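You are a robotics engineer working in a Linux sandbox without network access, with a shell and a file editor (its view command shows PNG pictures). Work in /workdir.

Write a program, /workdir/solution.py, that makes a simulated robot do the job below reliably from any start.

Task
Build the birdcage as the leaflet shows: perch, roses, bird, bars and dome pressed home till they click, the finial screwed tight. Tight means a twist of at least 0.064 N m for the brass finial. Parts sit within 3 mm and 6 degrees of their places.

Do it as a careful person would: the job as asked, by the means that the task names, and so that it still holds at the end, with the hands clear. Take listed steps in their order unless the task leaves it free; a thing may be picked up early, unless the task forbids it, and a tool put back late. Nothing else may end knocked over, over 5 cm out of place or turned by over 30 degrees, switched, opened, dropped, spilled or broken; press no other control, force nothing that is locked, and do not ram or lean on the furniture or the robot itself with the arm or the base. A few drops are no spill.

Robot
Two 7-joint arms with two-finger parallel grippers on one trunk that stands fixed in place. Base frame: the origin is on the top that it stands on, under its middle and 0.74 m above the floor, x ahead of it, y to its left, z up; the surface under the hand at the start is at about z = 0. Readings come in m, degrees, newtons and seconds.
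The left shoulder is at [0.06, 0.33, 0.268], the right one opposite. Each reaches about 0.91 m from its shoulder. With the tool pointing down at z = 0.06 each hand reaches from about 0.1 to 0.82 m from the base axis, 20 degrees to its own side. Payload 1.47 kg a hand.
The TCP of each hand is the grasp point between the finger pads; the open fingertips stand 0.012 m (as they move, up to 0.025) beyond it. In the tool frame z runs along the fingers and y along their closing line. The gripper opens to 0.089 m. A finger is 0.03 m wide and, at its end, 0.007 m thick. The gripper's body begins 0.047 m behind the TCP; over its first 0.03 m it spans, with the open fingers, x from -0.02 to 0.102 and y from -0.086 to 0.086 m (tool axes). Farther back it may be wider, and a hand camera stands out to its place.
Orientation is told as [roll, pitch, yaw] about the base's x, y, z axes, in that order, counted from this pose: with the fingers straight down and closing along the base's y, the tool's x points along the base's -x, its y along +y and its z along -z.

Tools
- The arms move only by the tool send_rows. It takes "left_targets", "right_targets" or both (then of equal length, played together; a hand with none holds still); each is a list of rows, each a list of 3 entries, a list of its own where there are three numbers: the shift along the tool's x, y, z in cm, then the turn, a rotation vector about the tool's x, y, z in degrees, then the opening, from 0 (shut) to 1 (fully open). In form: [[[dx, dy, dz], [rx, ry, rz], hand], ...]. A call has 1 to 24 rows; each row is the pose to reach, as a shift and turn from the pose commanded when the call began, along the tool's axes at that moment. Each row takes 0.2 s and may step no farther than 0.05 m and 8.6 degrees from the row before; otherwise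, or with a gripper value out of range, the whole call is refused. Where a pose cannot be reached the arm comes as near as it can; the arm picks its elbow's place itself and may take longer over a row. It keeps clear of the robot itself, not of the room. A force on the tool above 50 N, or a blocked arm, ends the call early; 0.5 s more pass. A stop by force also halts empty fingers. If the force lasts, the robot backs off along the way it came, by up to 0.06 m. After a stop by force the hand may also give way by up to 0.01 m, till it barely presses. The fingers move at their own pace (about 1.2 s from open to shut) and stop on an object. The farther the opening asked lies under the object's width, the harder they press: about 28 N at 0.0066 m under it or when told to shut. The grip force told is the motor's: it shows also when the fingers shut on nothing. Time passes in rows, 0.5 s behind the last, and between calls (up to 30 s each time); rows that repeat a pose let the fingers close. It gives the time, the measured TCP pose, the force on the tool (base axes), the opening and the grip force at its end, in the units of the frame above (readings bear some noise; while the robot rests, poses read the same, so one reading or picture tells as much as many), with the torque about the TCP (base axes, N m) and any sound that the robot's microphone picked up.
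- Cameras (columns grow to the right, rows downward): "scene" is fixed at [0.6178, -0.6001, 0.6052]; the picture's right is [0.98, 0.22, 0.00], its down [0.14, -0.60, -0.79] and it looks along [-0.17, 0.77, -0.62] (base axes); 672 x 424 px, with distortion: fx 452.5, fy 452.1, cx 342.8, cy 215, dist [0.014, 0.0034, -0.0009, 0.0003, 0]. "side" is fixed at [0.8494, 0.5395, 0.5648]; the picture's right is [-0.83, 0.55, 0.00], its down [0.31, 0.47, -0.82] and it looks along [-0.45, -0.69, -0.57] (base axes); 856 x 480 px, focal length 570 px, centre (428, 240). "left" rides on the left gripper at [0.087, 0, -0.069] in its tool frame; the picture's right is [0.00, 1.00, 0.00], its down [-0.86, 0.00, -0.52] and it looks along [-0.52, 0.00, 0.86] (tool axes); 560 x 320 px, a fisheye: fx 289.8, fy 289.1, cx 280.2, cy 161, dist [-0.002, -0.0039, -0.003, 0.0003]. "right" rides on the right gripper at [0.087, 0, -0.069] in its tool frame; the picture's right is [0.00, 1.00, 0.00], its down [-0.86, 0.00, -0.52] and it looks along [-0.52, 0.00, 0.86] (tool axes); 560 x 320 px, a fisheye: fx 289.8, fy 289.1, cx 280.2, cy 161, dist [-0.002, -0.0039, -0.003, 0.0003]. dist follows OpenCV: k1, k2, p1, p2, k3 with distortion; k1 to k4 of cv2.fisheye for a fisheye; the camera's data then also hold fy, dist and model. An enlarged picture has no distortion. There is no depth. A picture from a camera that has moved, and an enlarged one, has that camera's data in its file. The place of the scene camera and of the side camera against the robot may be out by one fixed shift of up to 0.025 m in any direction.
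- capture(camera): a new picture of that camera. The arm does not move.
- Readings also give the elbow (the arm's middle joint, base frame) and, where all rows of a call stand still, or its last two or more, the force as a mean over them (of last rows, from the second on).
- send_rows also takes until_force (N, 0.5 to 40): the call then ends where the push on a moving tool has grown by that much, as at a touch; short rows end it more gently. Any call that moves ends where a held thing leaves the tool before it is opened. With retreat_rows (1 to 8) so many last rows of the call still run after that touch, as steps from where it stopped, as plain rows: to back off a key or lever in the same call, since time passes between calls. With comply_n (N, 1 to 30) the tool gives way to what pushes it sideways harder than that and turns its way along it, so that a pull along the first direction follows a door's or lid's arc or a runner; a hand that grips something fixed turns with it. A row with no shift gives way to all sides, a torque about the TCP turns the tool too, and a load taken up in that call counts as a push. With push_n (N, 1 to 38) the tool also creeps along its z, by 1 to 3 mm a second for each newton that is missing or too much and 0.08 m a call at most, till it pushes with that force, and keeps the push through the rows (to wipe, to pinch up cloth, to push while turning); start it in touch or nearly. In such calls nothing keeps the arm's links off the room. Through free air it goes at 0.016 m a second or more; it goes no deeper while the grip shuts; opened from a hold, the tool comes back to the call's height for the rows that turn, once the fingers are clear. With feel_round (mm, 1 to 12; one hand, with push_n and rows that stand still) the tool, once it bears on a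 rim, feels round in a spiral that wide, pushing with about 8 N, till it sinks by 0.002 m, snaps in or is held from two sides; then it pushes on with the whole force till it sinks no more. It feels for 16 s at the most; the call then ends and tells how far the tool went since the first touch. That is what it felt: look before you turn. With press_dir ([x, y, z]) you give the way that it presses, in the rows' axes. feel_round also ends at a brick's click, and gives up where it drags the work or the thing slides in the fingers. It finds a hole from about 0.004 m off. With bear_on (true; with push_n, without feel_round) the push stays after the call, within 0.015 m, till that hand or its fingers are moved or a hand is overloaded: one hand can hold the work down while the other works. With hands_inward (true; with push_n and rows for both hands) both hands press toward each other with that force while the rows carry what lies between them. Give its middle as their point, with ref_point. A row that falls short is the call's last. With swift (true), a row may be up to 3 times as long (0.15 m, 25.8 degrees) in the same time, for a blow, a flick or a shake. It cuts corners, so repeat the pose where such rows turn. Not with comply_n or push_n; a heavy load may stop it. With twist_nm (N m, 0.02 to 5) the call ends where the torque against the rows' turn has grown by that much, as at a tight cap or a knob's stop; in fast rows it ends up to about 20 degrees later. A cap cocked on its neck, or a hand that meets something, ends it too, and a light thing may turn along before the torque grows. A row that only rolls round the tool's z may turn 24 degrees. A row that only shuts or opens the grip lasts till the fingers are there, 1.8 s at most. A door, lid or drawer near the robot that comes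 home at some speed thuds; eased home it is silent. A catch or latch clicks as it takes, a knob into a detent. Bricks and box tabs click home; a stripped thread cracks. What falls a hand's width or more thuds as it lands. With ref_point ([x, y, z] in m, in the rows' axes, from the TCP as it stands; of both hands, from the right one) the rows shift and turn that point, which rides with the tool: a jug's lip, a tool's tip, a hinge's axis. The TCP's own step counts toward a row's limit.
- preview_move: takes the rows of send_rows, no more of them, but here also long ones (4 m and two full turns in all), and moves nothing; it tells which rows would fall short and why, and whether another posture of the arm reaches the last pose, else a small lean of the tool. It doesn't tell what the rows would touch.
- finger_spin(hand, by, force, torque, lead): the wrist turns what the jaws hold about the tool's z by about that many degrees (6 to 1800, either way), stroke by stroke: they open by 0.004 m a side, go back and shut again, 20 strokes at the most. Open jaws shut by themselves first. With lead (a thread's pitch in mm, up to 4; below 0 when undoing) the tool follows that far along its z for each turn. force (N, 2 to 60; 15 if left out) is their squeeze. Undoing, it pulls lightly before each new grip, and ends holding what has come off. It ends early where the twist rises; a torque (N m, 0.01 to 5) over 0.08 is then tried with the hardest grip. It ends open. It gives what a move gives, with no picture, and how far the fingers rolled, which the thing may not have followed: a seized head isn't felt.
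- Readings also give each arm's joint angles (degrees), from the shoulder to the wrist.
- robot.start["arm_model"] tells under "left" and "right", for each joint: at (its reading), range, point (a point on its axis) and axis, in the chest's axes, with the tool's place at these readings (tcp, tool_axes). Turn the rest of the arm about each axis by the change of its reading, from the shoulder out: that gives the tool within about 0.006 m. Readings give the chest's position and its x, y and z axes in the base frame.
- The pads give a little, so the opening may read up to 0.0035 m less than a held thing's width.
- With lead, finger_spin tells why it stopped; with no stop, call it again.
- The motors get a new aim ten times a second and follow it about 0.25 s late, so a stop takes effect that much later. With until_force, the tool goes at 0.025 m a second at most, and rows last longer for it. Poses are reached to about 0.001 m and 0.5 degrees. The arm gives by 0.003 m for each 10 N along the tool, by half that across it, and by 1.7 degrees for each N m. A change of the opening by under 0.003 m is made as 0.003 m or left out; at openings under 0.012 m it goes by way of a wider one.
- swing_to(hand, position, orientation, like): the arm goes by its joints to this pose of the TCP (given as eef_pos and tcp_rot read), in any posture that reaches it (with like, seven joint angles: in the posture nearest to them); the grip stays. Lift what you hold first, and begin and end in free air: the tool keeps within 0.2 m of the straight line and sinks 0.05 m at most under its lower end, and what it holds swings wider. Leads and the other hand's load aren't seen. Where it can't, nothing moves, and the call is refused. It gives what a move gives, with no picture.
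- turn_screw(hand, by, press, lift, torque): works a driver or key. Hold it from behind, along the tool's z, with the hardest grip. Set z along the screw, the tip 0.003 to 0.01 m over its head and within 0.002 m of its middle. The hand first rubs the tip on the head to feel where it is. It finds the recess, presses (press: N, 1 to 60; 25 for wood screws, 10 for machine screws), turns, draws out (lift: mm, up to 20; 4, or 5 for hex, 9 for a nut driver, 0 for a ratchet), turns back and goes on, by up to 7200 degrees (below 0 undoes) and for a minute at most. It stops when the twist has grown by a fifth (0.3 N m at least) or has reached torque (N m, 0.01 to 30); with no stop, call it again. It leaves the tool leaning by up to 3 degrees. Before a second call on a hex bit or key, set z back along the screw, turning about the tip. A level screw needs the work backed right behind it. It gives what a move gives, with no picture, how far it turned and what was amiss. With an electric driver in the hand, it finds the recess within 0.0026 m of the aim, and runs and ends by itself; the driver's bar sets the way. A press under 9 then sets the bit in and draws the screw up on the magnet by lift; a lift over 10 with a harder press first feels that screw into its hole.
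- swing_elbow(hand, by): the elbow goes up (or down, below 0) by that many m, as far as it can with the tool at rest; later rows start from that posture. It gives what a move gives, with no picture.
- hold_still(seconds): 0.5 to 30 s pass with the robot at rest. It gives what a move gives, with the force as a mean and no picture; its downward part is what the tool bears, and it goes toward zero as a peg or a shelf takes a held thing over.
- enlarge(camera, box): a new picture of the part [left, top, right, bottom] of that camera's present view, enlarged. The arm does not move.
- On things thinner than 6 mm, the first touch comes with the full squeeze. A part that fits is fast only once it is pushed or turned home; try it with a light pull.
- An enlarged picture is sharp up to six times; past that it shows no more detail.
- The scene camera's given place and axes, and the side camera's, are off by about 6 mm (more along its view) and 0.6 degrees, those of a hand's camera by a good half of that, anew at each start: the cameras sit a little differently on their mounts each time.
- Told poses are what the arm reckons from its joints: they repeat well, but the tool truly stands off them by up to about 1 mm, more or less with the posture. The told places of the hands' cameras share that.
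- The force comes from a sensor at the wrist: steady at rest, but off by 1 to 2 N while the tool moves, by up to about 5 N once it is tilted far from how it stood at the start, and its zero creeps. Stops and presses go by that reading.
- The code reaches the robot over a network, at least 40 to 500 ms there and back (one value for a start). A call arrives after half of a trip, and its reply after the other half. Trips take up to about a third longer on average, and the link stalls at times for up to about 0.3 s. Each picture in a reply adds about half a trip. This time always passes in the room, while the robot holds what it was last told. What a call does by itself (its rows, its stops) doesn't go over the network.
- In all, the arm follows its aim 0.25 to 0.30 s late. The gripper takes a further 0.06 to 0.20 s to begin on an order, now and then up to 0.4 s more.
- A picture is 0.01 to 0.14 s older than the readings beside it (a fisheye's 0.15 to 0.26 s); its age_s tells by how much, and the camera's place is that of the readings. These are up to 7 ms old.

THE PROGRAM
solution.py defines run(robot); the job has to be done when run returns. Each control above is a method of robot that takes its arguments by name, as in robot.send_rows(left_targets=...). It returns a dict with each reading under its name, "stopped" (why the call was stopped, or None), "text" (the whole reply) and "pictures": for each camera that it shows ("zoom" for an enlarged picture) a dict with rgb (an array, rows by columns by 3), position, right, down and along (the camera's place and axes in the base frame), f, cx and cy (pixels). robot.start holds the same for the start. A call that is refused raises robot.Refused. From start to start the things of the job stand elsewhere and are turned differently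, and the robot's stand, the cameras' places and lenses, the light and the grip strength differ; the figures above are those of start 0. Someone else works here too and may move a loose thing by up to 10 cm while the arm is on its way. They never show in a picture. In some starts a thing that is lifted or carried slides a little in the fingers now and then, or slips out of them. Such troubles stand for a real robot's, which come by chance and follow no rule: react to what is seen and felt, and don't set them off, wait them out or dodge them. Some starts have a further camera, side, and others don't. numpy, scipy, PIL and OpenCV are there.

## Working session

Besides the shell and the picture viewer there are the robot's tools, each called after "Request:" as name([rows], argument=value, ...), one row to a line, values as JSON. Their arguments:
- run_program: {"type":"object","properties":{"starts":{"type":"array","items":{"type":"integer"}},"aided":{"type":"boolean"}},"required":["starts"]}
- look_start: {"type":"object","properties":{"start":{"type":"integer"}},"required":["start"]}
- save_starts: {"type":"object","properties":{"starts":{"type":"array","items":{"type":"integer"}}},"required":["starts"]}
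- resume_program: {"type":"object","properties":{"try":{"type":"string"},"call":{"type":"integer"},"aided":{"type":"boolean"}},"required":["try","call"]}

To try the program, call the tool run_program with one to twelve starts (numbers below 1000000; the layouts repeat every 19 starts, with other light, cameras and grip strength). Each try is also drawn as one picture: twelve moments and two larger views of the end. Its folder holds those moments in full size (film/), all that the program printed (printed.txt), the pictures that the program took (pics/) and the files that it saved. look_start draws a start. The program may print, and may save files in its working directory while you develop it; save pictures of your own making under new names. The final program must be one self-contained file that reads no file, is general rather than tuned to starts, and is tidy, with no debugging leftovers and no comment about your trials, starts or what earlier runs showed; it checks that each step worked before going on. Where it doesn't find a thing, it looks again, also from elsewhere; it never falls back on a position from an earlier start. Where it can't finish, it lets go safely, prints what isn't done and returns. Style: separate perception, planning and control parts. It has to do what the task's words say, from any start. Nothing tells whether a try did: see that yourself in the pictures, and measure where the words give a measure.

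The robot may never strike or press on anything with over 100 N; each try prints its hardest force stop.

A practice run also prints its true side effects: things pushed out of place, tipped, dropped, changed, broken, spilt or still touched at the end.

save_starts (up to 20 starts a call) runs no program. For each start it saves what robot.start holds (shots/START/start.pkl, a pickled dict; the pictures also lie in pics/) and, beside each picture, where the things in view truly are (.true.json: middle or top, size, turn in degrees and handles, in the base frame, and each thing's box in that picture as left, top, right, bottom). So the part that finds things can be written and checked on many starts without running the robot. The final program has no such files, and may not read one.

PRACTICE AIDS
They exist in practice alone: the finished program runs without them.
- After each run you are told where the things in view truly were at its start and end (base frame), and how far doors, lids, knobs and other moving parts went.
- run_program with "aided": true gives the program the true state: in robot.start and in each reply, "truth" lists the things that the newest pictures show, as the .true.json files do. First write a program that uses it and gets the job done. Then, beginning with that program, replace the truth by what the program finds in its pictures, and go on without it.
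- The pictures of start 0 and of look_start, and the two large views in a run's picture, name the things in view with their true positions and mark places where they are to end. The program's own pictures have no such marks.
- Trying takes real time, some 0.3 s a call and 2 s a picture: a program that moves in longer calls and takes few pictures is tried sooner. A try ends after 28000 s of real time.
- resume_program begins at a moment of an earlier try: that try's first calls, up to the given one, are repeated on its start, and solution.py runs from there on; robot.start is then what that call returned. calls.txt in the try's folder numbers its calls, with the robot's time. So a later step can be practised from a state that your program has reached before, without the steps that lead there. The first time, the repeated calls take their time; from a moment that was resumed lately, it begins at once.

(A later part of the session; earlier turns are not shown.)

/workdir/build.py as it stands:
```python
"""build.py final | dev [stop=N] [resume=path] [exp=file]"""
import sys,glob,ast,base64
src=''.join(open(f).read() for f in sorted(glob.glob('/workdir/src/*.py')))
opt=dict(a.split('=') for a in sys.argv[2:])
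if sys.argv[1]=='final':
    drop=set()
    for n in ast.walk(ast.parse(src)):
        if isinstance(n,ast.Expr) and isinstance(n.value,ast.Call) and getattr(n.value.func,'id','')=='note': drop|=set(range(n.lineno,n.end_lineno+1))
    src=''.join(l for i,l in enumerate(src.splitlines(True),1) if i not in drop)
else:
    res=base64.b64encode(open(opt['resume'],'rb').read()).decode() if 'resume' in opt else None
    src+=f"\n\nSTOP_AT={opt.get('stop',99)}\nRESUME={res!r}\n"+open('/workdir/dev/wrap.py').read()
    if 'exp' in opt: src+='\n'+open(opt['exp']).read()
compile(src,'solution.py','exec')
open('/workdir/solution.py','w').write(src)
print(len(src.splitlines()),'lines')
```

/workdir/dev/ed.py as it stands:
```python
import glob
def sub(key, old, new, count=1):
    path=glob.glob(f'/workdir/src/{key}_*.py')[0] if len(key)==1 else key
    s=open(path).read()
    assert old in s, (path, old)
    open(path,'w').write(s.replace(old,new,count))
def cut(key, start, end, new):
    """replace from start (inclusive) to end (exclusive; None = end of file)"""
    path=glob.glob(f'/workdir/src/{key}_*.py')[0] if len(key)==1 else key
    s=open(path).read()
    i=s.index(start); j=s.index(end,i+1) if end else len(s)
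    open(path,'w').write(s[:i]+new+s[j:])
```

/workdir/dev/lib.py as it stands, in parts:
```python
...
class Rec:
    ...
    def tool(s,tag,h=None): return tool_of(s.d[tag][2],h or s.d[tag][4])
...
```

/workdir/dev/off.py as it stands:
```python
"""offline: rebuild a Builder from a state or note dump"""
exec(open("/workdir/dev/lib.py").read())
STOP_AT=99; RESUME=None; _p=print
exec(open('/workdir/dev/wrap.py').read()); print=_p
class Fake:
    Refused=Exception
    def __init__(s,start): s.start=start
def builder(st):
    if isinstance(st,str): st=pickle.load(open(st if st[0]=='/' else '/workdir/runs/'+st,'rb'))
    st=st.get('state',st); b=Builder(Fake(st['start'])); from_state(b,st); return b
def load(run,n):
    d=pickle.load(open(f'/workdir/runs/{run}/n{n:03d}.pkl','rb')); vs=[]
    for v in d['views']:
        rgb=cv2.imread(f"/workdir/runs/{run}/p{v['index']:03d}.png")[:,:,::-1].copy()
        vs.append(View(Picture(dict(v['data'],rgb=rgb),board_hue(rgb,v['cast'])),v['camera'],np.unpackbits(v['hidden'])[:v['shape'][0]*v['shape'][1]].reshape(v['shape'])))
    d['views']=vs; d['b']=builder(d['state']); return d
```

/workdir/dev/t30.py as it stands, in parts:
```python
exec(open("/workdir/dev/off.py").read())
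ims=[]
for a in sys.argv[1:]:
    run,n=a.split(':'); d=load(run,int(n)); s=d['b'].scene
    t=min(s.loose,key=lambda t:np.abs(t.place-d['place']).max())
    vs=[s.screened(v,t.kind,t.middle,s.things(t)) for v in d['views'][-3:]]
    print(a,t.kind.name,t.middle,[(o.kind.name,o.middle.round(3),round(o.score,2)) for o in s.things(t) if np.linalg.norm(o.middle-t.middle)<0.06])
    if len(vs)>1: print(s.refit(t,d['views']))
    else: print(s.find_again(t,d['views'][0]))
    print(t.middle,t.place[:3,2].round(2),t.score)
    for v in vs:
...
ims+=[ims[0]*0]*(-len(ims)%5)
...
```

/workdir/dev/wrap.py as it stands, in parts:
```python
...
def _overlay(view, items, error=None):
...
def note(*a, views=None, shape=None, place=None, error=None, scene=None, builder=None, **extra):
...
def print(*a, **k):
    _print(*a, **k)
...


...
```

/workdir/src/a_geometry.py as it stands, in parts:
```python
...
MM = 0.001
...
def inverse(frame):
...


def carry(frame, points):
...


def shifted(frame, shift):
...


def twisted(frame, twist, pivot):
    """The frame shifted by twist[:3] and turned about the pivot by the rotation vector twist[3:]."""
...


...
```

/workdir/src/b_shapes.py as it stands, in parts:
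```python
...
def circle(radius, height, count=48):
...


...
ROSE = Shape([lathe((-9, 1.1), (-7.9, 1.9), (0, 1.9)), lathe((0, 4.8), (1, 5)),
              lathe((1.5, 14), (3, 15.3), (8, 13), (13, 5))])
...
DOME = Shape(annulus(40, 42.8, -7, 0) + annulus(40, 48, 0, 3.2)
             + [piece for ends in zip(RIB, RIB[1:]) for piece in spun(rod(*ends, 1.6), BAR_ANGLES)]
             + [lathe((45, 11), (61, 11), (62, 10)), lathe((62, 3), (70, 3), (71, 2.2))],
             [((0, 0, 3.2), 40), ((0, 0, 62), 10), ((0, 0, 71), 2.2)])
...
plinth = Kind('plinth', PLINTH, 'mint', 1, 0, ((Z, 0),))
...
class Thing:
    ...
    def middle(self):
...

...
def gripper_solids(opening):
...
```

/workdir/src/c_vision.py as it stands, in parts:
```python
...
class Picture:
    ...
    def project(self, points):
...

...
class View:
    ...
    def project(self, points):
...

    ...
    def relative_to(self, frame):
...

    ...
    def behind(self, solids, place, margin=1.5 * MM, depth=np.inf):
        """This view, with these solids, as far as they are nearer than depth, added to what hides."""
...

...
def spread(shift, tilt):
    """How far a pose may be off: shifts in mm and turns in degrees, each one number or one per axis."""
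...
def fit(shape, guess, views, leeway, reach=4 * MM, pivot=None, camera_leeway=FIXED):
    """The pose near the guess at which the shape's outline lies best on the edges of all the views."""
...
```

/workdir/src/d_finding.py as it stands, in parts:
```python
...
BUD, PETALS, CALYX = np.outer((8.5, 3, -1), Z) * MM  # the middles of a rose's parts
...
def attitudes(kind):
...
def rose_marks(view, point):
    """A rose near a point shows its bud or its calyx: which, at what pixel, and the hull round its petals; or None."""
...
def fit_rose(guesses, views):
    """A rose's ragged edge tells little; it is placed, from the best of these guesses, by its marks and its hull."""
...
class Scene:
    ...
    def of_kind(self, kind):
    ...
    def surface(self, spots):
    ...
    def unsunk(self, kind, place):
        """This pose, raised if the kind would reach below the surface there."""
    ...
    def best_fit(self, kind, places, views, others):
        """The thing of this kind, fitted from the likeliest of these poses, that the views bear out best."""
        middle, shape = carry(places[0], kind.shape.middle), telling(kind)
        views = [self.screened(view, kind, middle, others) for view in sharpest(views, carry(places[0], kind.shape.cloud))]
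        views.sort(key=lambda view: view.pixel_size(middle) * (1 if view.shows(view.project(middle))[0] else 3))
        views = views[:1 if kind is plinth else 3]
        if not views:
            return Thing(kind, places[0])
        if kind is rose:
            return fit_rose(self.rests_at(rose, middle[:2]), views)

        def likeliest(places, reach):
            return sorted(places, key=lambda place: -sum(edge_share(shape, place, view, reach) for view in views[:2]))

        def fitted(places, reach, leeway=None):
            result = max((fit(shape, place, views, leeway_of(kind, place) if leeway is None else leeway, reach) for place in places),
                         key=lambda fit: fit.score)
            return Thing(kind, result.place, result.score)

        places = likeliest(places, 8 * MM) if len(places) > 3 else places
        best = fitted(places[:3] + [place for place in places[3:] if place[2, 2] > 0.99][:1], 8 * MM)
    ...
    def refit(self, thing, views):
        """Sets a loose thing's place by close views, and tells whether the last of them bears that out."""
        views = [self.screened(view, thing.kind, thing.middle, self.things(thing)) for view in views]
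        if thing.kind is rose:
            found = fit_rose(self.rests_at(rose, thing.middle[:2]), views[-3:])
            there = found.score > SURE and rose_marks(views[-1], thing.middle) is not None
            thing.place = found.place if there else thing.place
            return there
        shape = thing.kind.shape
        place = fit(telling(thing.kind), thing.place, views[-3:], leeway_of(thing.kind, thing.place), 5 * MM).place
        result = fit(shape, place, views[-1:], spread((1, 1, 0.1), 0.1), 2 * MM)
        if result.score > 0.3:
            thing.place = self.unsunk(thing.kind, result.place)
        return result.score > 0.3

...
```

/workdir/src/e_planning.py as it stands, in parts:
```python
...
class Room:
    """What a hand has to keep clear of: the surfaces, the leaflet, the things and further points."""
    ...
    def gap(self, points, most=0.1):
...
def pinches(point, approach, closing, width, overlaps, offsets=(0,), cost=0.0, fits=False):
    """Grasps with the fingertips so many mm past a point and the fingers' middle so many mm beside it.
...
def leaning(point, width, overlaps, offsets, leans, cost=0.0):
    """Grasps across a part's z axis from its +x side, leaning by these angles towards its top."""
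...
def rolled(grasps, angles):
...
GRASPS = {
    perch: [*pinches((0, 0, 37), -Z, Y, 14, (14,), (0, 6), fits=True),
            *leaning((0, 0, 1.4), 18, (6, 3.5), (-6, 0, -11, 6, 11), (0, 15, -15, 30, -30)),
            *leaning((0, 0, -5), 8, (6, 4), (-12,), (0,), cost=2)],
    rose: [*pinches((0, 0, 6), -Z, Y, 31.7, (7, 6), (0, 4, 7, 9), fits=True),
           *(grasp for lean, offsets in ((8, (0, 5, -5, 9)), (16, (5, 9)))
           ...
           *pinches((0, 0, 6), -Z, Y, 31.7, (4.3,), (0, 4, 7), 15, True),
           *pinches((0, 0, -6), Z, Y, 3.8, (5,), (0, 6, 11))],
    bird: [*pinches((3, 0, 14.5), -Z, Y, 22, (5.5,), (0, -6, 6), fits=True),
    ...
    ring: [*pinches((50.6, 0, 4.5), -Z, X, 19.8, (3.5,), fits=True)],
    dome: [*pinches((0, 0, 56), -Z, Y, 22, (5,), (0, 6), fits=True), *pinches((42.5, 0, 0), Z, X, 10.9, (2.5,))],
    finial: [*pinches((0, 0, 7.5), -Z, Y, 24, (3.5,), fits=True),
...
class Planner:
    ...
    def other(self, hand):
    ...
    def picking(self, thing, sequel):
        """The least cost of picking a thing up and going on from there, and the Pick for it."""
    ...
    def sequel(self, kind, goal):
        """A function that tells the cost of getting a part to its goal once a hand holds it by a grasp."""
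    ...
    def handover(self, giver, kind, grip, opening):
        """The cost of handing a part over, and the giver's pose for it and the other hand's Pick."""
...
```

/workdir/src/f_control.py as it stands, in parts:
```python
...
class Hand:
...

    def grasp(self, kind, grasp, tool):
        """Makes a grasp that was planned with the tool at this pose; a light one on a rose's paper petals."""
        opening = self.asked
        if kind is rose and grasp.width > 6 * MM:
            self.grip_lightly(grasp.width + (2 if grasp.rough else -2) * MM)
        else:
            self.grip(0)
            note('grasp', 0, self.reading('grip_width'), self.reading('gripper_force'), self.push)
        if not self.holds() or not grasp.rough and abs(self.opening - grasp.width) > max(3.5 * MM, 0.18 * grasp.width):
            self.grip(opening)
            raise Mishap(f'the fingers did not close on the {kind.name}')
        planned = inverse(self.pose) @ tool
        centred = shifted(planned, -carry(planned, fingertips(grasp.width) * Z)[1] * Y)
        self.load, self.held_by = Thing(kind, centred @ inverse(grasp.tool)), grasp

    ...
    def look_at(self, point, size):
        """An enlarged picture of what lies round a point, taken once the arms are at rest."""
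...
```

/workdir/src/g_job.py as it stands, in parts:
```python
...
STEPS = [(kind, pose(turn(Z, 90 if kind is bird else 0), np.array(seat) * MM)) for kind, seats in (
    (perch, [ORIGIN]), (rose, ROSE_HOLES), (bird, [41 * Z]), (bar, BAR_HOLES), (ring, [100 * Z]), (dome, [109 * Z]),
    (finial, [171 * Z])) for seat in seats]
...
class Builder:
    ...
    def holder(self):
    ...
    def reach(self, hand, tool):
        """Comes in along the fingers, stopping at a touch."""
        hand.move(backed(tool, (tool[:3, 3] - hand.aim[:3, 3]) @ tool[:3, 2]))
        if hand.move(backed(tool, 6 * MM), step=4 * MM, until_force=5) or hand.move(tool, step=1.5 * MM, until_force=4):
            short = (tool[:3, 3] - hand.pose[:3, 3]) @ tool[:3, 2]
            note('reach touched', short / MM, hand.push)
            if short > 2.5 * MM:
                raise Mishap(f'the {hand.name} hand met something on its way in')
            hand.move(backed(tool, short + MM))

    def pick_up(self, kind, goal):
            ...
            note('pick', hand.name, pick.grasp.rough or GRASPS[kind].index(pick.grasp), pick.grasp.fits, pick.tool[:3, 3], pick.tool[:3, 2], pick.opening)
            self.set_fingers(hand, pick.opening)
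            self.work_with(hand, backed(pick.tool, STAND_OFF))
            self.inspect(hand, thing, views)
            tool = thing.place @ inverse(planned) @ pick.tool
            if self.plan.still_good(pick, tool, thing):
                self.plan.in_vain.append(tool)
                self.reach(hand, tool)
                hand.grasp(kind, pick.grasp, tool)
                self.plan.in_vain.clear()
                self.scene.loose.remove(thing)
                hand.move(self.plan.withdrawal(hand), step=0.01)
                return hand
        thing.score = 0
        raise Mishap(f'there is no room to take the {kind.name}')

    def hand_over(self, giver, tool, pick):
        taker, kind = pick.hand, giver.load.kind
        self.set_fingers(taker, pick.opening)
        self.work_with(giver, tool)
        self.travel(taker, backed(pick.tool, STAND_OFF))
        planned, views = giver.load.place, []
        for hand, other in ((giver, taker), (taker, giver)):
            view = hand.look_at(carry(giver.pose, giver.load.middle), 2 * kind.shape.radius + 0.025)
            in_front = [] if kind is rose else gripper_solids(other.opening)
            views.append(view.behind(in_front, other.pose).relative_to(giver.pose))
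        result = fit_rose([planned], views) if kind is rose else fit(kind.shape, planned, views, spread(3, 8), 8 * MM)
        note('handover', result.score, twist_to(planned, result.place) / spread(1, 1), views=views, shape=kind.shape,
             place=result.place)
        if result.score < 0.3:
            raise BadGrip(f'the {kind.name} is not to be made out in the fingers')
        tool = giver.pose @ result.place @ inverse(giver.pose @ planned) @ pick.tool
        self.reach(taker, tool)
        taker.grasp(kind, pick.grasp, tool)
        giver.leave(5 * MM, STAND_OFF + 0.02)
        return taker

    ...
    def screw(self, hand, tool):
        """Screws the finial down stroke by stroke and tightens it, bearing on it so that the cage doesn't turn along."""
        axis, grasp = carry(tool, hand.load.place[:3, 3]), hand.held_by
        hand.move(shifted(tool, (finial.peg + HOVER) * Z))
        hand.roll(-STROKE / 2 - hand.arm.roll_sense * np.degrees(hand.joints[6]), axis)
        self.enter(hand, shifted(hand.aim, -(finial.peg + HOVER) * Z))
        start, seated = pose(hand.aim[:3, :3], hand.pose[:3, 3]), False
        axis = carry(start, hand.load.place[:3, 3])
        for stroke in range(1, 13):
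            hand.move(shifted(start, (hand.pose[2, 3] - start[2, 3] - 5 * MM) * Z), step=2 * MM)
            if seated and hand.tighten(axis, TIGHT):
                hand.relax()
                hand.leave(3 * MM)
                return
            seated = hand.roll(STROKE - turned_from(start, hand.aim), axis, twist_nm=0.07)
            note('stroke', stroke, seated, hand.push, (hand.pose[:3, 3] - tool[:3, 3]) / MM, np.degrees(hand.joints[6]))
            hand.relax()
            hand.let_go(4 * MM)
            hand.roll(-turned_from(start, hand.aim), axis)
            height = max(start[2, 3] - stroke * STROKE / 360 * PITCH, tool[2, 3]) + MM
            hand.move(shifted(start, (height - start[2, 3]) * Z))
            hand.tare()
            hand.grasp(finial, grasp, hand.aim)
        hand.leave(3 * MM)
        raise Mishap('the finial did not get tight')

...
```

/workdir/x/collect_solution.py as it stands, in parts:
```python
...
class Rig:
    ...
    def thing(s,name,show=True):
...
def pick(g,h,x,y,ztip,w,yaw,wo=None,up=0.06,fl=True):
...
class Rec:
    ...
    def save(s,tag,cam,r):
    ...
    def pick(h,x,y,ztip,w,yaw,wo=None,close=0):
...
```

View /workdir/v/a.png

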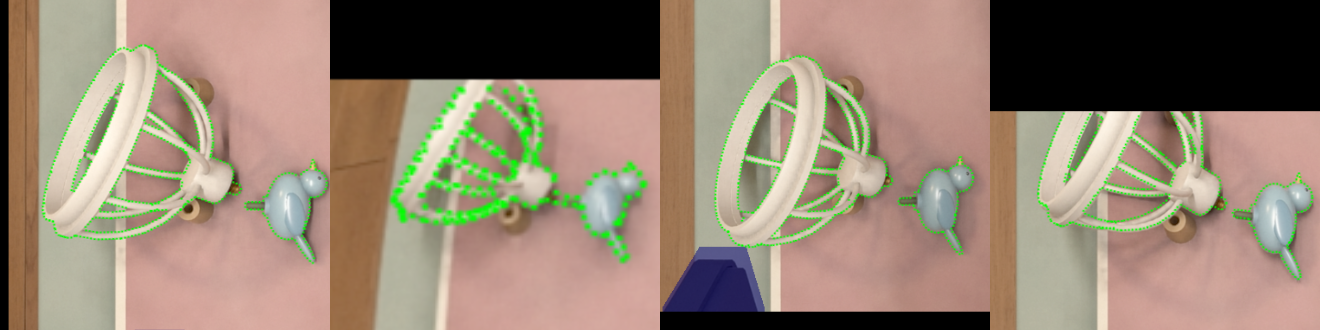

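```bash
cd /workdir; PYTHONPATH=dev python3 - <<'E'
from ed import *
sub('e',"    dome: [*pinches((0, 0, 56), -Z, Y, 22, (5,), (0, 6), fits=True), *pinches((42.5, 0, 0), Z, X, 10.9, (2.5,))],",
"""    dome: [*pinches((0, 0, 56), -Z, Y, 22, (5,), (0, 6), fits=True), *pinches((42.5, 0, 0), Z, X, 10.9, (2.5,)),
           *rolled(leaning((40, 0, 24), 3.2, (6,), (0,), (0, 20), cost=2), [22.5])],""")
E
python3 build.py dev; cd dev; cat t31.py; ls ../runs/027_start33/state* | tr '\n' ' '
```

```text
2287 lines
"""graspability Monte Carlo: t31.py STATE kind n"""
exec(open("/workdir/dev/off.py").read())
b=builder(sys.argv[1]); s=b.scene; kind=KINDS[sys.argv[2]]; N=int(sys.argv[3]); rng=np.random.default_rng(1)
s.loose.remove(s.of_kind(kind)[0]); room=Room(s); flat=cKDTree(room.cloud[room.cloud[:,2]<0.045][:,:2])
def at(att,xy): return shifted(att,(*xy,s.surface(xy)))
def ok(att,xy):
    c=carry(at(att,xy),kind.shape.cloud)
    return flat.query(c[:,:2])[0].min()>1.5*MM and np.linalg.norm(xy-s.plinth.place[:2,3])>0.06 and room.height(c)>-MM and xy[0]<0.61
atts=[a for a in attitudes(kind) if not (a[2,2]>0.999 and kind in (bird,rose))]
res=[]; t0=time.time()
while len(res)<N:
    att=atts[rng.integers(len(atts))] if kind is not rose or rng.random()<0.6 else atts[-1]; xy=np.array([0.46,0])+rng.normal(size=2)*(0.06,0.09)
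    if not ok(att,xy): continue
    d=heading(rng.uniform(0,360))[:2]*MM*2
    for _ in range(int(rng.exponential(40))):
        if not ok(att,xy+d): break
        xy=xy+d
    t=Thing(kind,at(att,xy)); s.loose.append(t)
    c,p=b.plan.picking(t,lambda h,g:0); s.loose.remove(t)
    res.append(c)
    if c>75: print(t.middle.round(3),t.place[:3,2].round(2),round(c,1),flush=True)
print(kind.name,'no way',np.mean(np.isinf(res)),'tight',np.mean(np.array(res)>75),'rough',np.mean(np.array(res)>42),'time',time.time()-t0)
../runs/027_start33/state_0000.pkl ../runs/027_start33/state_0055.pkl ../runs/027_start33/state_0113.pkl ../runs/027_start33/state_0131.pkl ../runs/027_start33/state_0149.pkl ../runs/027_start33/state_0167.pkl ../runs/027_start33/state_0185.pkl ../runs/027_start33/state_0203.pkl ../runs/027_start33/state_0239.pkl ../runs/027_start33/state_0248.pkl ../runs/027_start33/state_0249.pkl ../runs/027_start33/state_0281.pkl ../runs/027_start33/state_0318.pkl ../runs/027_start33/state_0327.pkl ../runs/027_start33/state_0373.pkl ../runs/027_start33/state_0389.pkl ../runs/027_start33/state_0421.pkl ../runs/027_start33/state_0440.pkl ../runs/027_start33/state_0473.pkl ../runs/027_start33/state_0490.pkl ../runs/027_start33/state_0524.pkl ../runs/027_start33/state_0542.pkl ../runs/027_start33/state_0577.pkl ../runs/027_start33/state_0595.pkl ../runs/027_start33/state_0630.pkl ../runs/027_start33/state_0646.pkl ../runs/027_start33/state_0680.pkl ../runs/027_start33/state_0701.pkl ../runs/027_start33/state_0736.pkl ../runs/027_start33/state_0756.pkl ../runs/027_start33/state_0789.pkl ../runs/027_start33/state_0808.pkl ../runs/027_start33/state_0832.pkl ../runs/027_start33/state_0844.pkl ../runs/027_start33/state_0867.pkl ../runs/027_start33/state_0886.pkl ../runs/027_start33/state_0919.pkl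 
```

```bash
cd /workdir/dev; grep ' step 1[2-4]\| ready' ../runs/027_start33/log.txt | tail -7; cat > t40.py <<'E'
"""tipped dome Monte Carlo"""
exec(open("/workdir/dev/off.py").read())
b=builder(sys.argv[1]); s=b.scene; kind=dome; rng=np.random.default_rng(1)
s.loose.remove(s.of_kind(kind)[0]); room=Room(s)
goal=s.plinth.place@STEPS[13][1]; n=0
while n<int(sys.argv[2]):
    att=attitudes(kind)[6+rng.integers(48)]; xy=np.array([0.44,0])+rng.normal(size=2)*(0.07,0.14)
    place=shifted(att,(*xy,s.surface(xy)))
    if room.gap(carry(place,DOME.cloud))<2*MM or xy[0]>0.58 or np.linalg.norm(xy-s.plinth.place[:2,3])<0.09: continue
    n+=1; t=Thing(kind,place); s.loose.append(t); t0=time.time()
    c,p=b.plan.picking(t,b.plan.sequel(kind,goal)); s.loose.remove(t)
    print(t.middle.round(3),t.place[:3,2].round(2),round(c,1),p and (p.hand.name,GRASPS[kind].index(p.grasp),p.tool[:3,2].round(2),round(b.plan.handover(p.hand,kind,inverse(p.grasp.tool),p.grasp.width)[0],1)),round(time.time()-t0,1),flush=True)
E
python3 t40.py 027_start33/state_0832.pkl 14
```

```text
 789 1526.7   113 ready
 808 1558.0   113 step 12
 832 1597.1   115 ready
 844 1618.0   115 step 13
 867 1658.0   117 ready
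 886 1689.3   117 step 14
 919 1754.4   120 ready
[0.466 0.041 0.038] [-0.67  0.39 -0.63] 16.8 ('right', 4, array([-0.67,  0.39, -0.63]), np.float64(3.7)) 15.7
[ 0.478 -0.103  0.038] [ 0.47 -0.62 -0.63] 18.1 ('right', 6, array([-0.05,  0.69, -0.72]), np.float64(1.9)) 2.8
[0.421 0.181 0.038] [ 0.78  0.   -0.63] 18.3 ('right', 4, array([ 0.78,  0.  , -0.63]), np.float64(3.7)) 19.6
[ 0.51  -0.38   0.027] [-0.   -0.78 -0.63] 16.4 ('right', 4, array([-0.  , -0.78, -0.63]), np.float64(3.7)) 15.5
[ 0.404 -0.231  0.038] [-0.67  0.39 -0.63] 16.6 ('right', 4, array([-0.67,  0.39, -0.63]), np.float64(3.7)) 15.3
[0.383 0.102 0.038] [-0.   -0.78 -0.63] 17.7 ('left', 4, array([-0.  , -0.78, -0.63]), np.float64(3.7)) 14.3
[0.405 0.123 0.038] [ 0.1  -0.77 -0.63] 17.6 ('left', 5, array([ 0.1 , -0.77, -0.63]), np.float64(3.7)) 13.2
[ 0.459 -0.138  0.038] [ 0.67 -0.39 -0.63] 17.9 ('right', 6, array([-0.31,  0.62, -0.72]), np.float64(1.9)) 1.7
[0.456 0.106 0.038] [-0.75  0.2  -0.63] 19.2 ('right', 6, array([ 0.46, -0.52, -0.72]), np.float64(1.9)) 4.0
[ 0.419 -0.114  0.038] [ 0.75  0.2  -0.63] 17.9 ('right', 6, array([-0.66,  0.22, -0.72]), np.float64(1.9)) 12.4
[ 0.416 -0.207  0.038] [-0.77  0.1  -0.63] 16.6 ('right', 4, array([-0.77,  0.1 , -0.63]), np.float64(3.7)) 15.3
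[ 0.454 -0.228  0.038] [ 0.    0.78 -0.63] 16.9 ('right', 5, array([ 0.  ,  0.78, -0.63]), np.float64(3.7)) 16.0
[0.471 0.066 0.038] [ 0.3  -0.72 -0.63] 18.1 ('right', 5, array([ 0.3 , -0.72, -0.63]), np.float64(3.7)) 25.9
[0.422 0.148 0.038] [ 0.39  0.67 -0.63] 18.3 ('left', 6, array([ 0.04, -0.69, -0.72]), np.float64(2.0)) 2.0
```

```bash
cd /workdir; ./B 031_start92 | cut -c1-135 | awk '/rose/{f=1} f' | head -90
```

```text
124 inspect rose True 0.7654 [0.5565 0.2935 0.0271] [0. 0. 1.] [009]
127 inspect rose True 0.7654 [0.5589 0.2948 0.0212] [0. 0. 1.] [010]
127 pick left 0 True [0.5589 0.2948 0.0428] [ 0. 0. -1.] 0.0437
131 inspect rose True 0.7654 [0.5588 0.2946 0.0218] [0. 0. 1.] [011]
135 grasp 0.0297 0.0304 0.6 [-0.1 0.2 0.2]
136 grasp 0.0258 0.0299 12.3 [0. 0.1 0.8]
143 DROP rose [0.4706 0.0026 0.0965] [-0.0011 -0.4235 -0.9059]
177 survey [012]
182 inspect rose True 0.8401 [0.3854 0.197 0.027 ] [0. 0. 1.] [013]
186 inspect rose True 0.8401 [0.3879 0.1972 0.0218] [0. 0. 1.] [014]
186 pick left 17 True [0.3885 0.1948 0.0432] [-0.036 0.1344 -0.9903] 0.0437
190 inspect rose True 0.8401 [0.3878 0.1971 0.0218] [0. 0. 1.] [015]
194 grasp 0.0297 0.0317 7.2 [-0.1 -0.1 0.7]
207 gauge rose 0.98330545 [ 0.2232 0.1966 -0.1098 -0.146 -0.6184 -0.0758] [-0.0004 -0.0001 0.0266 -0. -0. -0.
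215 sight 0.9777221 [-0.271 -0.1757 -0.4942 0.1091 0.0949 -0.2135] [017]
217 peck [0. 0. 0.] 5.938 [-1. 0.4 2.7] [ 0.04 -0.18 3.06]
225 pressed False [-0.44 0.35 3.06]
236 tamped True [-0.143 0.4641 0.7931]
241 inspect rose True 0.6861 [0.4687 0.0004 0.0205] [0.5157 0.3957 0.76 ] [018]
244 inspect rose True 0.6861 [0.4688 0.0003 0.0202] [0.4596 0.4596 0.76 ] [019]
244 pick left 6 True [0.4743 0.005 0.0424] [-0.4596 -0.4596 -0.76 ] 0.0437
248 inspect rose True 0.6861 [0.4691 0.0001 0.0202] [0.4596 0.4596 0.76 ] [020]
252 grasp 0.0297 0.0312 3.2 [-0.3 -0.2 0.4]
253 grasp 0.0266 0.0308 14 [-0.3 0. 0.2]
256 DROP rose [0.4767 0.0083 0.0939] [-0.0006 -0.4201 -0.9075]
289 survey [021]
293 inspect rose True 0.6185 [0.5018 0.0057 0.022 ] [ 0. 0. -1.] [022]
296 inspect rose True 0.6185 [0.5023 0.0052 0.0209] [ 0. 0. -1.] [023]
296 pick left 39 False [0.4916 0.0023 0.0484] [ 0. 0. -1.] 0.0158
301 inspect rose True 0.6185 [0.5025 0.0056 0.0201] [ 0. 0. -1.] [024]
304 reach touched 6.141 [-0.2 0. 0.4]
304 PRINT The left hand met something on its way in.
337 survey [025]
342 inspect rose True 0.6811 [0.503 0.0038 0.022 ] [ 0. 0. -1.] [026]
345 inspect rose True 0.6811 [0.5028 0.0047 0.021 ] [ 0. 0. -1.] [027]
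345 pick left 38 False [ 0.4932 -0.0008 0.0485] [ 0. 0. -1.] 0.0158
349 inspect rose True 0.6811 [0.5026 0.0049 0.0207] [ 0. 0. -1.] [028]
352 reach touched 5.796 [-0.3 -0.3 -0.9]
352 PRINT The left hand met something on its way in.
358 inspect rose True 0.8052 [0.5025 0.0059 0.022 ] [ 0. 0. -1.] [029]
361 inspect rose True 0.8052 [0.5031 0.0056 0.0208] [ 0. 0. -1.] [030]
361 pick right 39 False [ 0.4953 -0.0021 0.0484] [ 0. 0. -1.] 0.0158
365 inspect rose True 0.8052 [0.5033 0.0059 0.0202] [ 0. 0. -1.] [031]
369 grasp 0 0.004 25.7 [-1.4 0.4 2.8]
377 handover 0.04629 [ 3.46 -1.53 4.37 0. 0. 0. ] [032]
377 PRINT The rose is not to be made out in the fingers.
417 survey [033]
422 inspect rose True 0.6757 [0.4622 0.1955 0.022 ] [ 0. 0. -1.] [034]
425 inspect rose True 0.6757 [0.4633 0.1957 0.0202] [ 0. 0. -1.] [035]
425 pick left 34 False [0.4633 0.1957 0.0478] [ 0. 0. -1.] 0.0158
429 inspect rose True 0.6757 [0.4634 0.1959 0.0198] [ 0. 0. -1.] [036]
432 reach touched 5.343 [0.6 0.6 1.4]
432 PRINT The left hand met something on its way in.
437 inspect rose True 0.6472 [0.4613 0.1945 0.022 ] [ 0. 0. -1.] [037]
440 inspect rose True 0.6472 [0.4622 0.1947 0.0204] [ 0. 0. -1.] [038]
440 pick left 34 False [0.4622 0.1947 0.0479] [ 0. 0. -1.] 0.0158
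444 inspect rose True 0.6472 [0.4623 0.1947 0.0201] [ 0. 0. -1.] [039]
447 reach touched 2.155 [-0.8 -0.4 0.1]
449 grasp 0 0.004 25.5 [-0.1 0.2 0.6]
458 handover 0.7805 [1.23 1.21 0.03 0. 0. 0. ] [040]
462 grasp 0.0297 0.0312 3.7 [-0.9 -0.7 0.1]
463 grasp 0.0266 0.0297 11.2 [-1.4 -2.4 0.2]
465 send_rows stopped in row 3 (right hand): the held thing left the tool; the commanded pose is now the meas
465 PRINT The left hand was stopped: stopped in row 3 (right hand): the held thing left the tool; the command
468 PRINT The rose slipped out of the fingers.
500 survey [041]
505 inspect rose True 0.7469 [0.4872 0.0532 0.0205] [-0.2487 0.6005 0.76 ] [042]
508 inspect rose True 0.7469 [0.4878 0.0531 0.0197] [-0.325 0.5629 0.76 ] [043]
508 pick left True False [0.477 0.0566 0.0411] [ 0. -0. -1.] 0.039
512 inspect rose True 0.7469 [0.487 0.0526 0.0203] [-0.1682 0.6278 0.76 ] [044]
516 grasp 0.029 0.0288 0 [-0.6 -0.5 -0.6]
517 grasp 0.0242 0.0279 13.5 [-0.6 -0.2 -0.5]
527 inspect rose True 0.7998 [0.4612 0.1901 0.0205] [-0.6444 -0.0848 0.76 ] [045]
530 inspect rose True 0.7998 [0.461 0.1903 0.0207] [-0.6444 -0.0848 0.76 ] [046]
530 pick left True False [0.463 0.1909 0.0374] [ 0. 0. -1.] 0.042
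534 inspect rose True 0.7998 [0.4611 0.1901 0.0209] [-0.6444 -0.0848 0.76 ] [047]
538 grasp 0.032 0.0317 0 [ 0. -0.7 -0.6]
539 grasp 0.0271 0.0284 3.4 [-0.3 -0.6 -0.7]
540 grasp 0.0238 0.0279 14.7 [-0.3 -0.4 -0.5]
550 inspect rose True 0.8274 [0.4607 0.19 0.0205] [-0.5629 -0.325 0.76 ] [048]
553 inspect rose True 0.8274 [0.4605 0.1899 0.0208] [-0.5629 -0.325 0.76 ] [049]
553 pick left 12 True [0.4525 0.1851 0.0425] [ 0.5629 0.325 -0.76 ] 0.0437
558 inspect rose True 0.8274 [0.4605 0.1902 0.0208] [-0.5157 -0.3957 0.76 ] [050]
562 grasp 0.0297 0.0297 0 [-0.7 -0.1 -1. ]
563 grasp 0.0251 0.0284 11.7 [-0.4 -0.1 -1. ]
566 refused swing_to was refused: it found no way there; nothing moved
577 gauge rose 0.96350074 [-0.44 1.55 -0.23 -5.69 -1.02 0.08] [-0.0013 0. 0.0115 0. -0. -0. ] [051]
585 sight 0.9828962 [-0.8109 0.113 -0.2876 -0.0025 0.0649 0.0355] [052]
587 peck [0. 0. 0.] 6.251 [ 0.4 0.2 -0.1] [0.08 0.24 2.73]
596 pressed False [0.17 0.26 2.75]
```

```bash
cd /workdir; cat > dev/cat.py <<'E'
"""cat.py RUN n1 n2 .. : note overlays side by side -> v/a.png"""
import sys,glob
from PIL import Image
ims=[Image.open(glob.glob(f'/workdir/runs/{sys.argv[1]}/n{int(n):03d}_*.jpg')[0]) for n in sys.argv[2:]]
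H=330; W=Image.new('RGB',(1400,2000)); x=y=0
for i in ims:
    i.thumbnail((1400,H))
    if x+i.size[0]>1400: x=0;y+=H+4
    W.paste(i,(x,y)); x+=i.size[0]+4
W.crop((0,0,1400,y+H)).save('/workdir/v/a.png')
E
python3 dev/cat.py 031_start92 24 32 36 40
```

```text
(no output)
```

View /workdir/v/a.png

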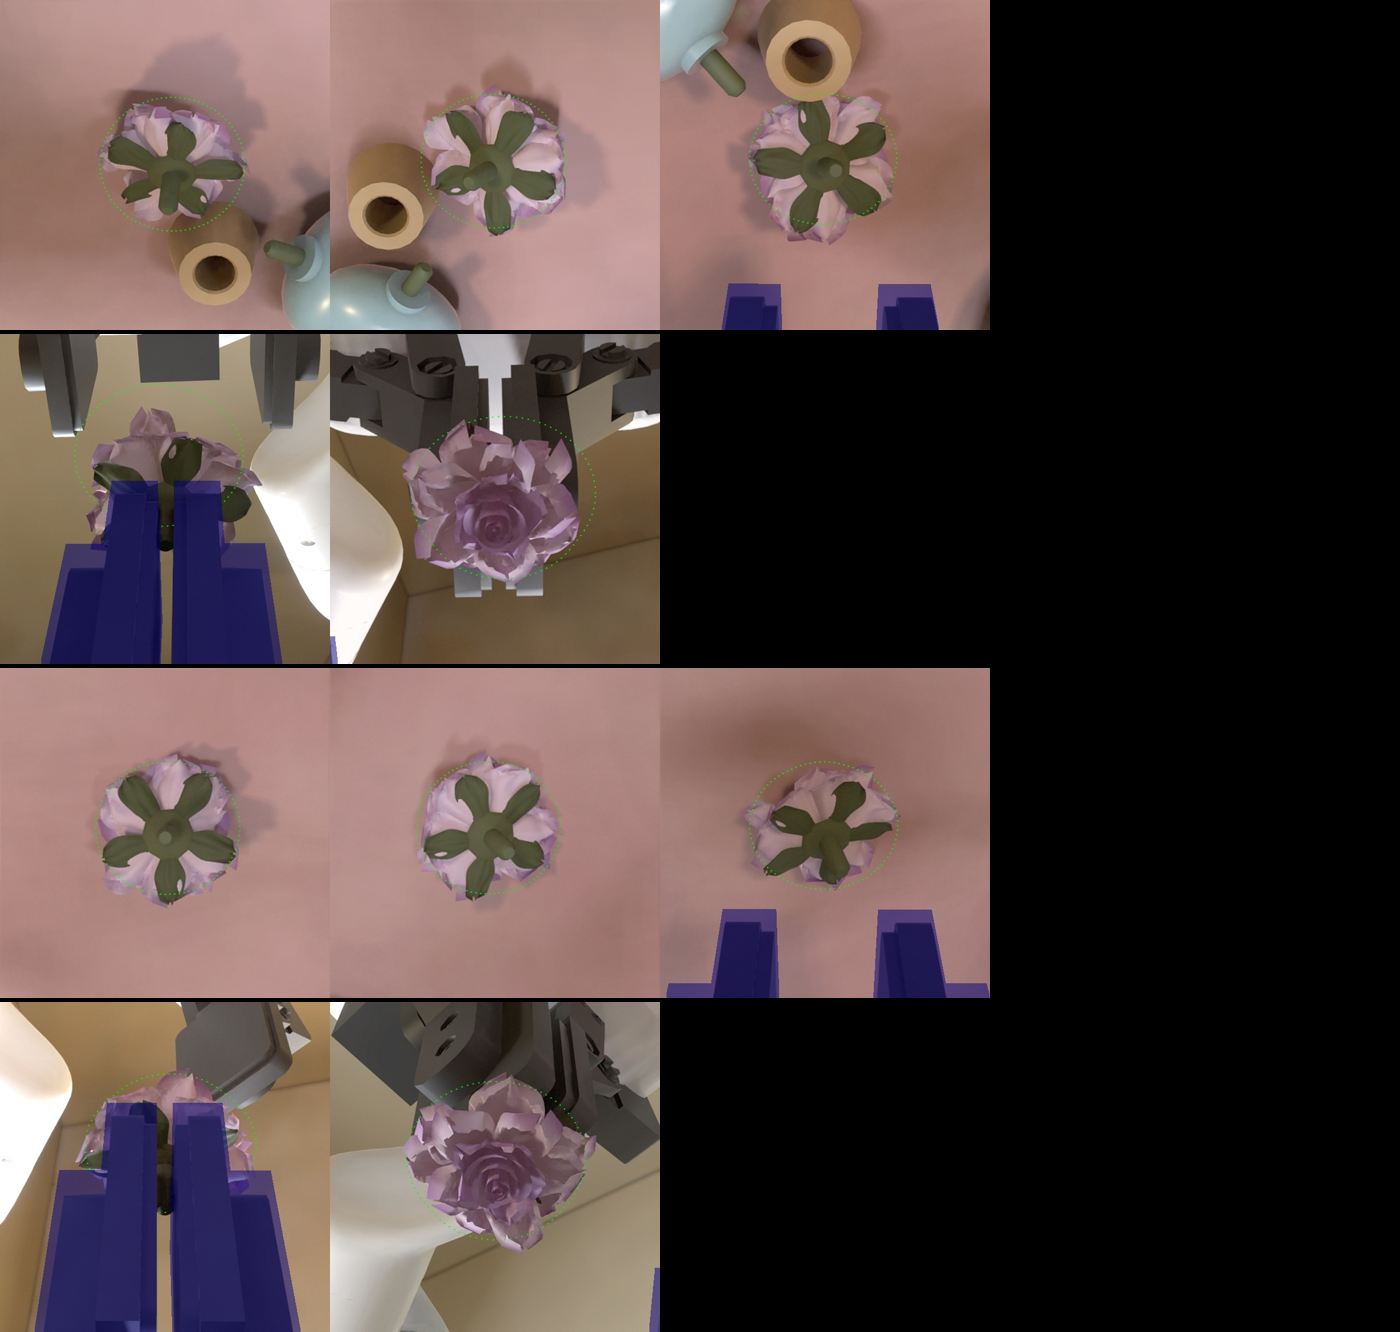

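```bash
cd /workdir; grep -n 'def twisted' -A6 src/a_geometry.py; PYTHONPATH=dev python3 - <<'E'
from ed import *
sub('g','''        result = fit_rose([planned], views) if kind is rose else fit(kind.shape, planned, views, spread(3, 8), 8 * MM)
''','''        if kind is rose:
            result = fit_rose([twisted(planned, spread(0, tilt * Y), planned[:3, 3]) for tilt in range(-30, 31, 5)], views)
        else:
            result = fit(kind.shape, planned, views, spread(3, 8), 8 * MM)
''')
sub('d',"            thing.place = found.place if there else thing.place\n","            thing.place = self.unsunk(rose, found.place) if there else thing.place\n")
sub('e',"*pinches((0, 0, -6), Z, Y, 3.8, (5,), (0, 6, 11))]","*pinches((0, 0, -6), Z, Y, 3.8, (3.5,), (0, 6, 11))]")
E
python3 build.py dev; cd dev; grep -l 'handover' ../runs/0{28,29,30,31}*/log.txt | while read f; do grep -B8 ' handover ' $f | awk -v r=$(basename $(dirname $f)) '/inspect rose/{k=1} /inspect (perch|bird|bar|finial)/{k=0} / handover /{if(k) print r, $5, $NF}'; done; cat > t39.py <<'E'
exec(open("/workdir/dev/off.py").read())
for a in sys.argv[1:]:
    run,n=a.split(':'); d=load(run,int(n)); b=d['b']; g=b.holder(); planned=g.load.place
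    print(a,[(tilt,round(float(fit_rose([twisted(planned, spread(0, tilt * Y), planned[:3, 3])], d['views']).score),2)) for tilt in range(-40,41,8)])
E
python3 t39.py 031_start92:32 031_start92:40
```

```text
79:def twisted(frame, twist, pivot):
80-    """The frame shifted by twist[:3] and turned about the pivot by the rotation vector twist[3:]."""
81-    rotation = cv2.Rodrigues(np.asarray(twist[3:], float))[0]
82-    return pose(rotation, pivot - rotation @ pivot + twist[:3]) @ frame
83-
84-
85-def twist_to(start, end):
2290 lines
029_start58 0 [028]
029_start58 0 [034]
029_start68 0 [030]
030_start65 0.7451 [026]
031_start92 0.04629 [032]
031_start92 0.7805 [040]
031_start94 0.6343 [023]
031_start92:32 [(-40, 0.01), (-32, 0.01), (-24, 0.02), (-16, 0.03), (-8, 0.04), (0, 0.05), (8, 0.05), (16, 0.05), (24, 0.06), (32, 0.05), (40, 0.04)]
031_start92:40 [(-40, 0.31), (-32, 0.41), (-24, 0.54), (-16, 0.68), (-8, 0.79), (0, 0.78), (8, 0.69), (16, 0.56), (24, 0.42), (32, 0.31), (40, 0.22)]
```

```bash
cd /workdir/dev; cat > t39.py <<'E'
exec(open("/workdir/dev/off.py").read())
ims=[]
for a in sys.argv[1:]:
    run,n=a.split(':'); d=load(run,int(n)); b=d['b']; g=b.holder(); planned=g.load.place
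    for v in d['views']:
        m=rose_marks(v,carry(planned,ROSE.middle)); im=_overlay(v,[(ROSE,planned)])
        print(a,m and (m[0]/MM,m[1]),v.project(carry(planned,[BUD,PETALS,CALYX])).round().tolist())
        if m: cv2.circle(im,tuple(map(int,m[1])),6,(0,0,255),2); cv2.polylines(im,[np.int32(m[2])],True,(0,255,255))
        ims.append(cv2.resize(im,(340,340)))
    print([(tilt,round(float(fit_rose([twisted(planned, spread(0, tilt * Y), planned[:3, 3])], d['views'][1:]).score),2)) for tilt in range(-40,41,8)])
cv2.imwrite('/workdir/v/a.png',np.vstack([np.hstack(ims[i:i+4]) for i in range(0,len(ims),4)]))
E
python3 t39.py 031_start92:32 031_start92:40 031_start94:23 030_start65:26
```

```text
031_start92:32 (array([0. , 0. , 8.5]), array([246, 173])) [[284.0, 235.0], [283.0, 265.0], [282.0, 288.0]]
031_start92:32 (array([0. , 0. , 8.5]), array([283, 316])) [[279.0, 314.0], [279.0, 283.0], [279.0, 262.0]]
[(-40, 0.16), (-32, 0.22), (-24, 0.3), (-16, 0.39), (-8, 0.5), (0, 0.58), (8, 0.62), (16, 0.61), (24, 0.56), (32, 0.45), (40, 0.33)]
031_start92:40 None [[276.0, 226.0], [277.0, 259.0], [277.0, 285.0]]
031_start92:40 (array([0. , 0. , 8.5]), array([277, 301])) [[280.0, 314.0], [281.0, 284.0], [282.0, 264.0]]
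[(-40, 0.31), (-32, 0.41), (-24, 0.54), (-16, 0.68), (-8, 0.79), (0, 0.78), (8, 0.69), (16, 0.56), (24, 0.42), (32, 0.31), (40, 0.22)]
031_start94:23 None [[274.0, 220.0], [276.0, 254.0], [277.0, 281.0]]
031_start94:23 (array([0. , 0. , 8.5]), array([298, 330])) [[280.0, 314.0], [280.0, 283.0], [279.0, 262.0]]
[(-40, 0.27), (-32, 0.35), (-24, 0.43), (-16, 0.52), (-8, 0.59), (0, 0.61), (8, 0.56), (16, 0.46), (24, 0.33), (32, 0.22), (40, 0.14)]
030_start65:26 None [[284.0, 226.0], [283.0, 259.0], [282.0, 284.0]]
030_start65:26 (array([0. , 0. , 8.5]), array([266, 312])) [[280.0, 313.0], [279.0, 284.0], [278.0, 263.0]]
[(-40, 0.31), (-32, 0.41), (-24, 0.51), (-16, 0.62), (-8, 0.71), (0, 0.75), (8, 0.68), (16, 0.54), (24, 0.41), (32, 0.3), (40, 0.19)]
```

View /workdir/v/a.png

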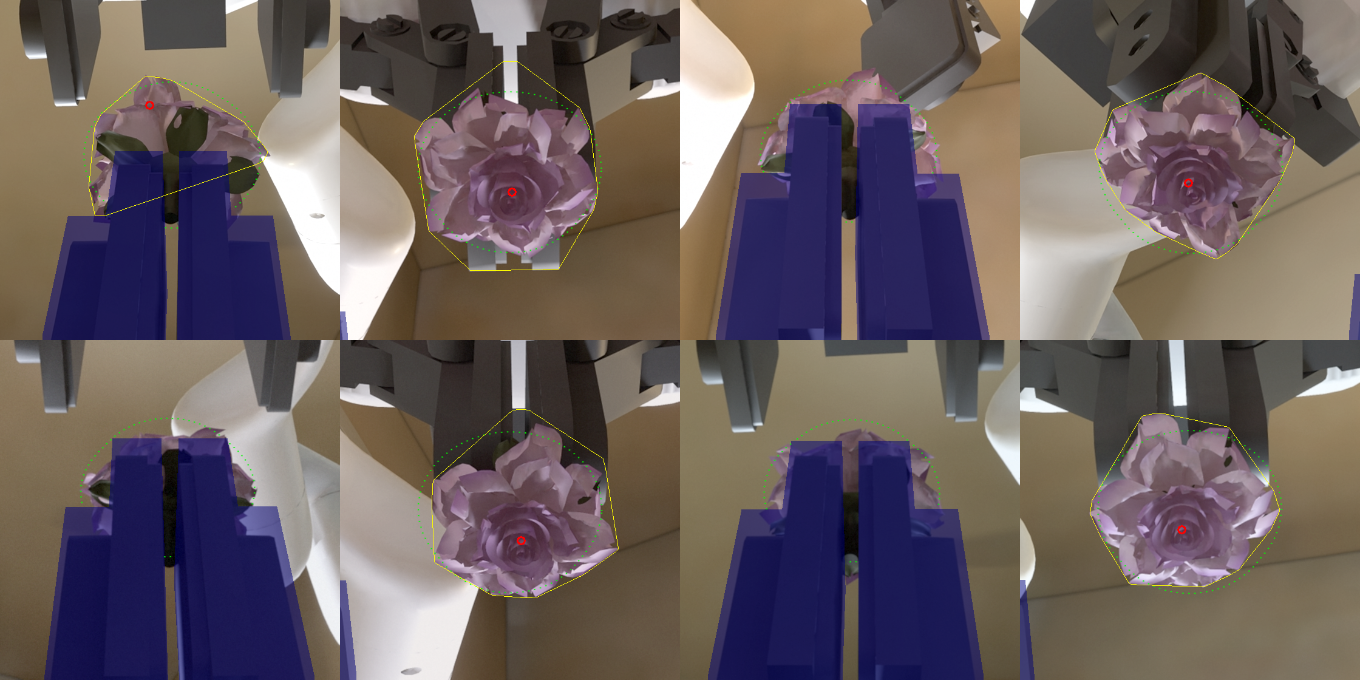

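```bash
cd /workdir; PYTHONPATH=dev python3 - <<'E'
from ed import *
cut('g','''        planned, views = giver.load.place, []
''','''        note('handover',''','''        planned, size = giver.load.place, 2 * kind.shape.radius + 0.025
        if kind is rose:
            views = [taker.look_at(carry(giver.pose, giver.load.middle), size).relative_to(giver.pose)]
            result = fit_rose([planned], views)
        else:
            views = [hand.look_at(carry(giver.pose, giver.load.middle), size).behind(gripper_solids(other.opening), other.pose)
                     .relative_to(giver.pose) for hand, other in ((giver, taker), (taker, giver))]
            result = fit(kind.shape, planned, views, spread(3, 8), 8 * MM)
''')
sub('g','''        tool = giver.pose @ result.place @ inverse(giver.pose @ planned) @ pick.tool
        self.reach(taker, tool)
        taker.grasp(kind, pick.grasp, tool)
''','''        self.reach(taker, giver.pose @ result.place @ inverse(giver.pose @ planned) @ pick.tool)
        taker.grasp(kind, pick.grasp)
''')
sub('g','hand.grasp(kind, pick.grasp, tool)','hand.grasp(kind, pick.grasp)')
sub('g','hand.grasp(finial, grasp, hand.aim)','hand.grasp(finial, grasp)')
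sub('g','if short > 2.5 * MM:','if short > 4 * MM:')
sub('f','''    def grasp(self, kind, grasp, tool):
        """Makes a grasp that was planned with the tool at this pose; a light one on a rose's paper petals."""''','''    def grasp(self, kind, grasp):
        """Makes a grasp where the hand is; a light one on a rose's paper petals."""''')
sub('f','planned = inverse(self.pose) @ tool','planned = inverse(self.pose) @ self.aim')
E
./B 031_start94 | cut -c1-135 | grep -B7 -A1 'PRINT' | head -60; grep -h 'reach touched' runs/0{27,28,29,30,31}*/log.txt | awk '{print $6}' | sort -n | tr '\n' ' '
```

```text
134 gauge rose 0.9763151 [-0.22 -0.06 1.22 -0.22 -0.14 -0.12] [-0.0022 0.0001 0.02 -0. -0. -0. ] [011]
136 DROP rose [ 0.4021 -0.0336 0.0956] [-0.0036 -0.422 -0.9066]
170 survey [012]
175 inspect rose True 0.7711 [ 0.5528 -0.0177 0.027 ] [0. 0. 1.] [013]
178 inspect rose True 0.7711 [ 0.5559 -0.0175 0.0213] [0. 0. 1.] [014]
178 pick left 1 True [ 0.5559 -0.0175 0.0429] [ 0. 0. -1.] 0.0437
182 inspect rose False 0.7711 [ 0.5559 -0.0175 0.0213] [0. 0. 1.] [015]
182 PRINT The rose is not where it was seen.
214 survey [016]
218 inspect rose True 0.6638 [ 0.4573 -0.061 0.0221] [ 0. 0. -1.] [017]
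221 inspect rose True 0.6638 [ 0.4583 -0.0611 0.0207] [ 0. 0. -1.] [018]
221 pick right 35 False [ 0.4583 -0.0611 0.0483] [ 0. 0. -1.] 0.0158
225 inspect rose True 0.6638 [ 0.4584 -0.061 0.0205] [ 0. 0. -1.] [019]
228 reach touched 4.405 [ 0.2 -0.2 0.2]
228 PRINT The right hand met something on its way in.
233 inspect rose True 0.7086 [ 0.4582 -0.062 0.022 ] [ 0. 0. -1.] [020]
--
506 inspect bird True 0.3534 [ 0.4769 -0.0984 0.0235] [ 0.9331 -0.1123 -0.3416] [040]
510 grasp 0 0.0039 25.4 [-0.5 0.3 0.6]
518 handover 0.85610145 [ 1.17 -0.21 1.81 0.48 0.22 -0.33] [041]
522 grasp 0 0.0207 27.9 [-1.4 1.4 0.6]
536 gauge bird 0.9495107 [ 1.15 0.2 0.41 -0.57 -0.18 -0.29] [-0.0065 -0.0131 0.0289 0.0001 -0. -0. ] [042]
543 sight 0.9881867 [ 0.1585 0.26 -0.0142 -0.0029 0.0499 -0.2349] [043]
545 peck [0. 0. 0.] 6.998 [-0.1 -0.2 0.3] [0.12 0.38 2. ]
561 PRINT built 4 time 942 cpu 361
0.9807 1.451 1.738 2.155 2.244 4.237 4.405 4.763 5.343 5.796 6.141 8.671 9.813 30.95 31.78 32.63 32.64 33.78 
```

```bash
cd /workdir; python3 build.py dev; python3 dev/cat.py 031_start94 15; cd dev; python3 t30.py 031_start94:15 2>&1 | tail -5; grep -A12 'survey \[016\]' ../runs/031_start94/log.txt | grep rose
```

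```text
2288 lines
031_start94:15 rose [ 0.5559 -0.0175  0.0213] [('stand', array([ 0.525, -0.015,  0.018]), np.float64(0.41))]
False
[ 0.5559 -0.0175  0.0213] [0. 0. 1.] 0.7711320104807379
        rose 0.73 [457.5 -61.   22. ] [ 0.  0. -1.]
        rose 0.59 [535.3 -43.   20.5] [0.52 0.4  0.76]
```

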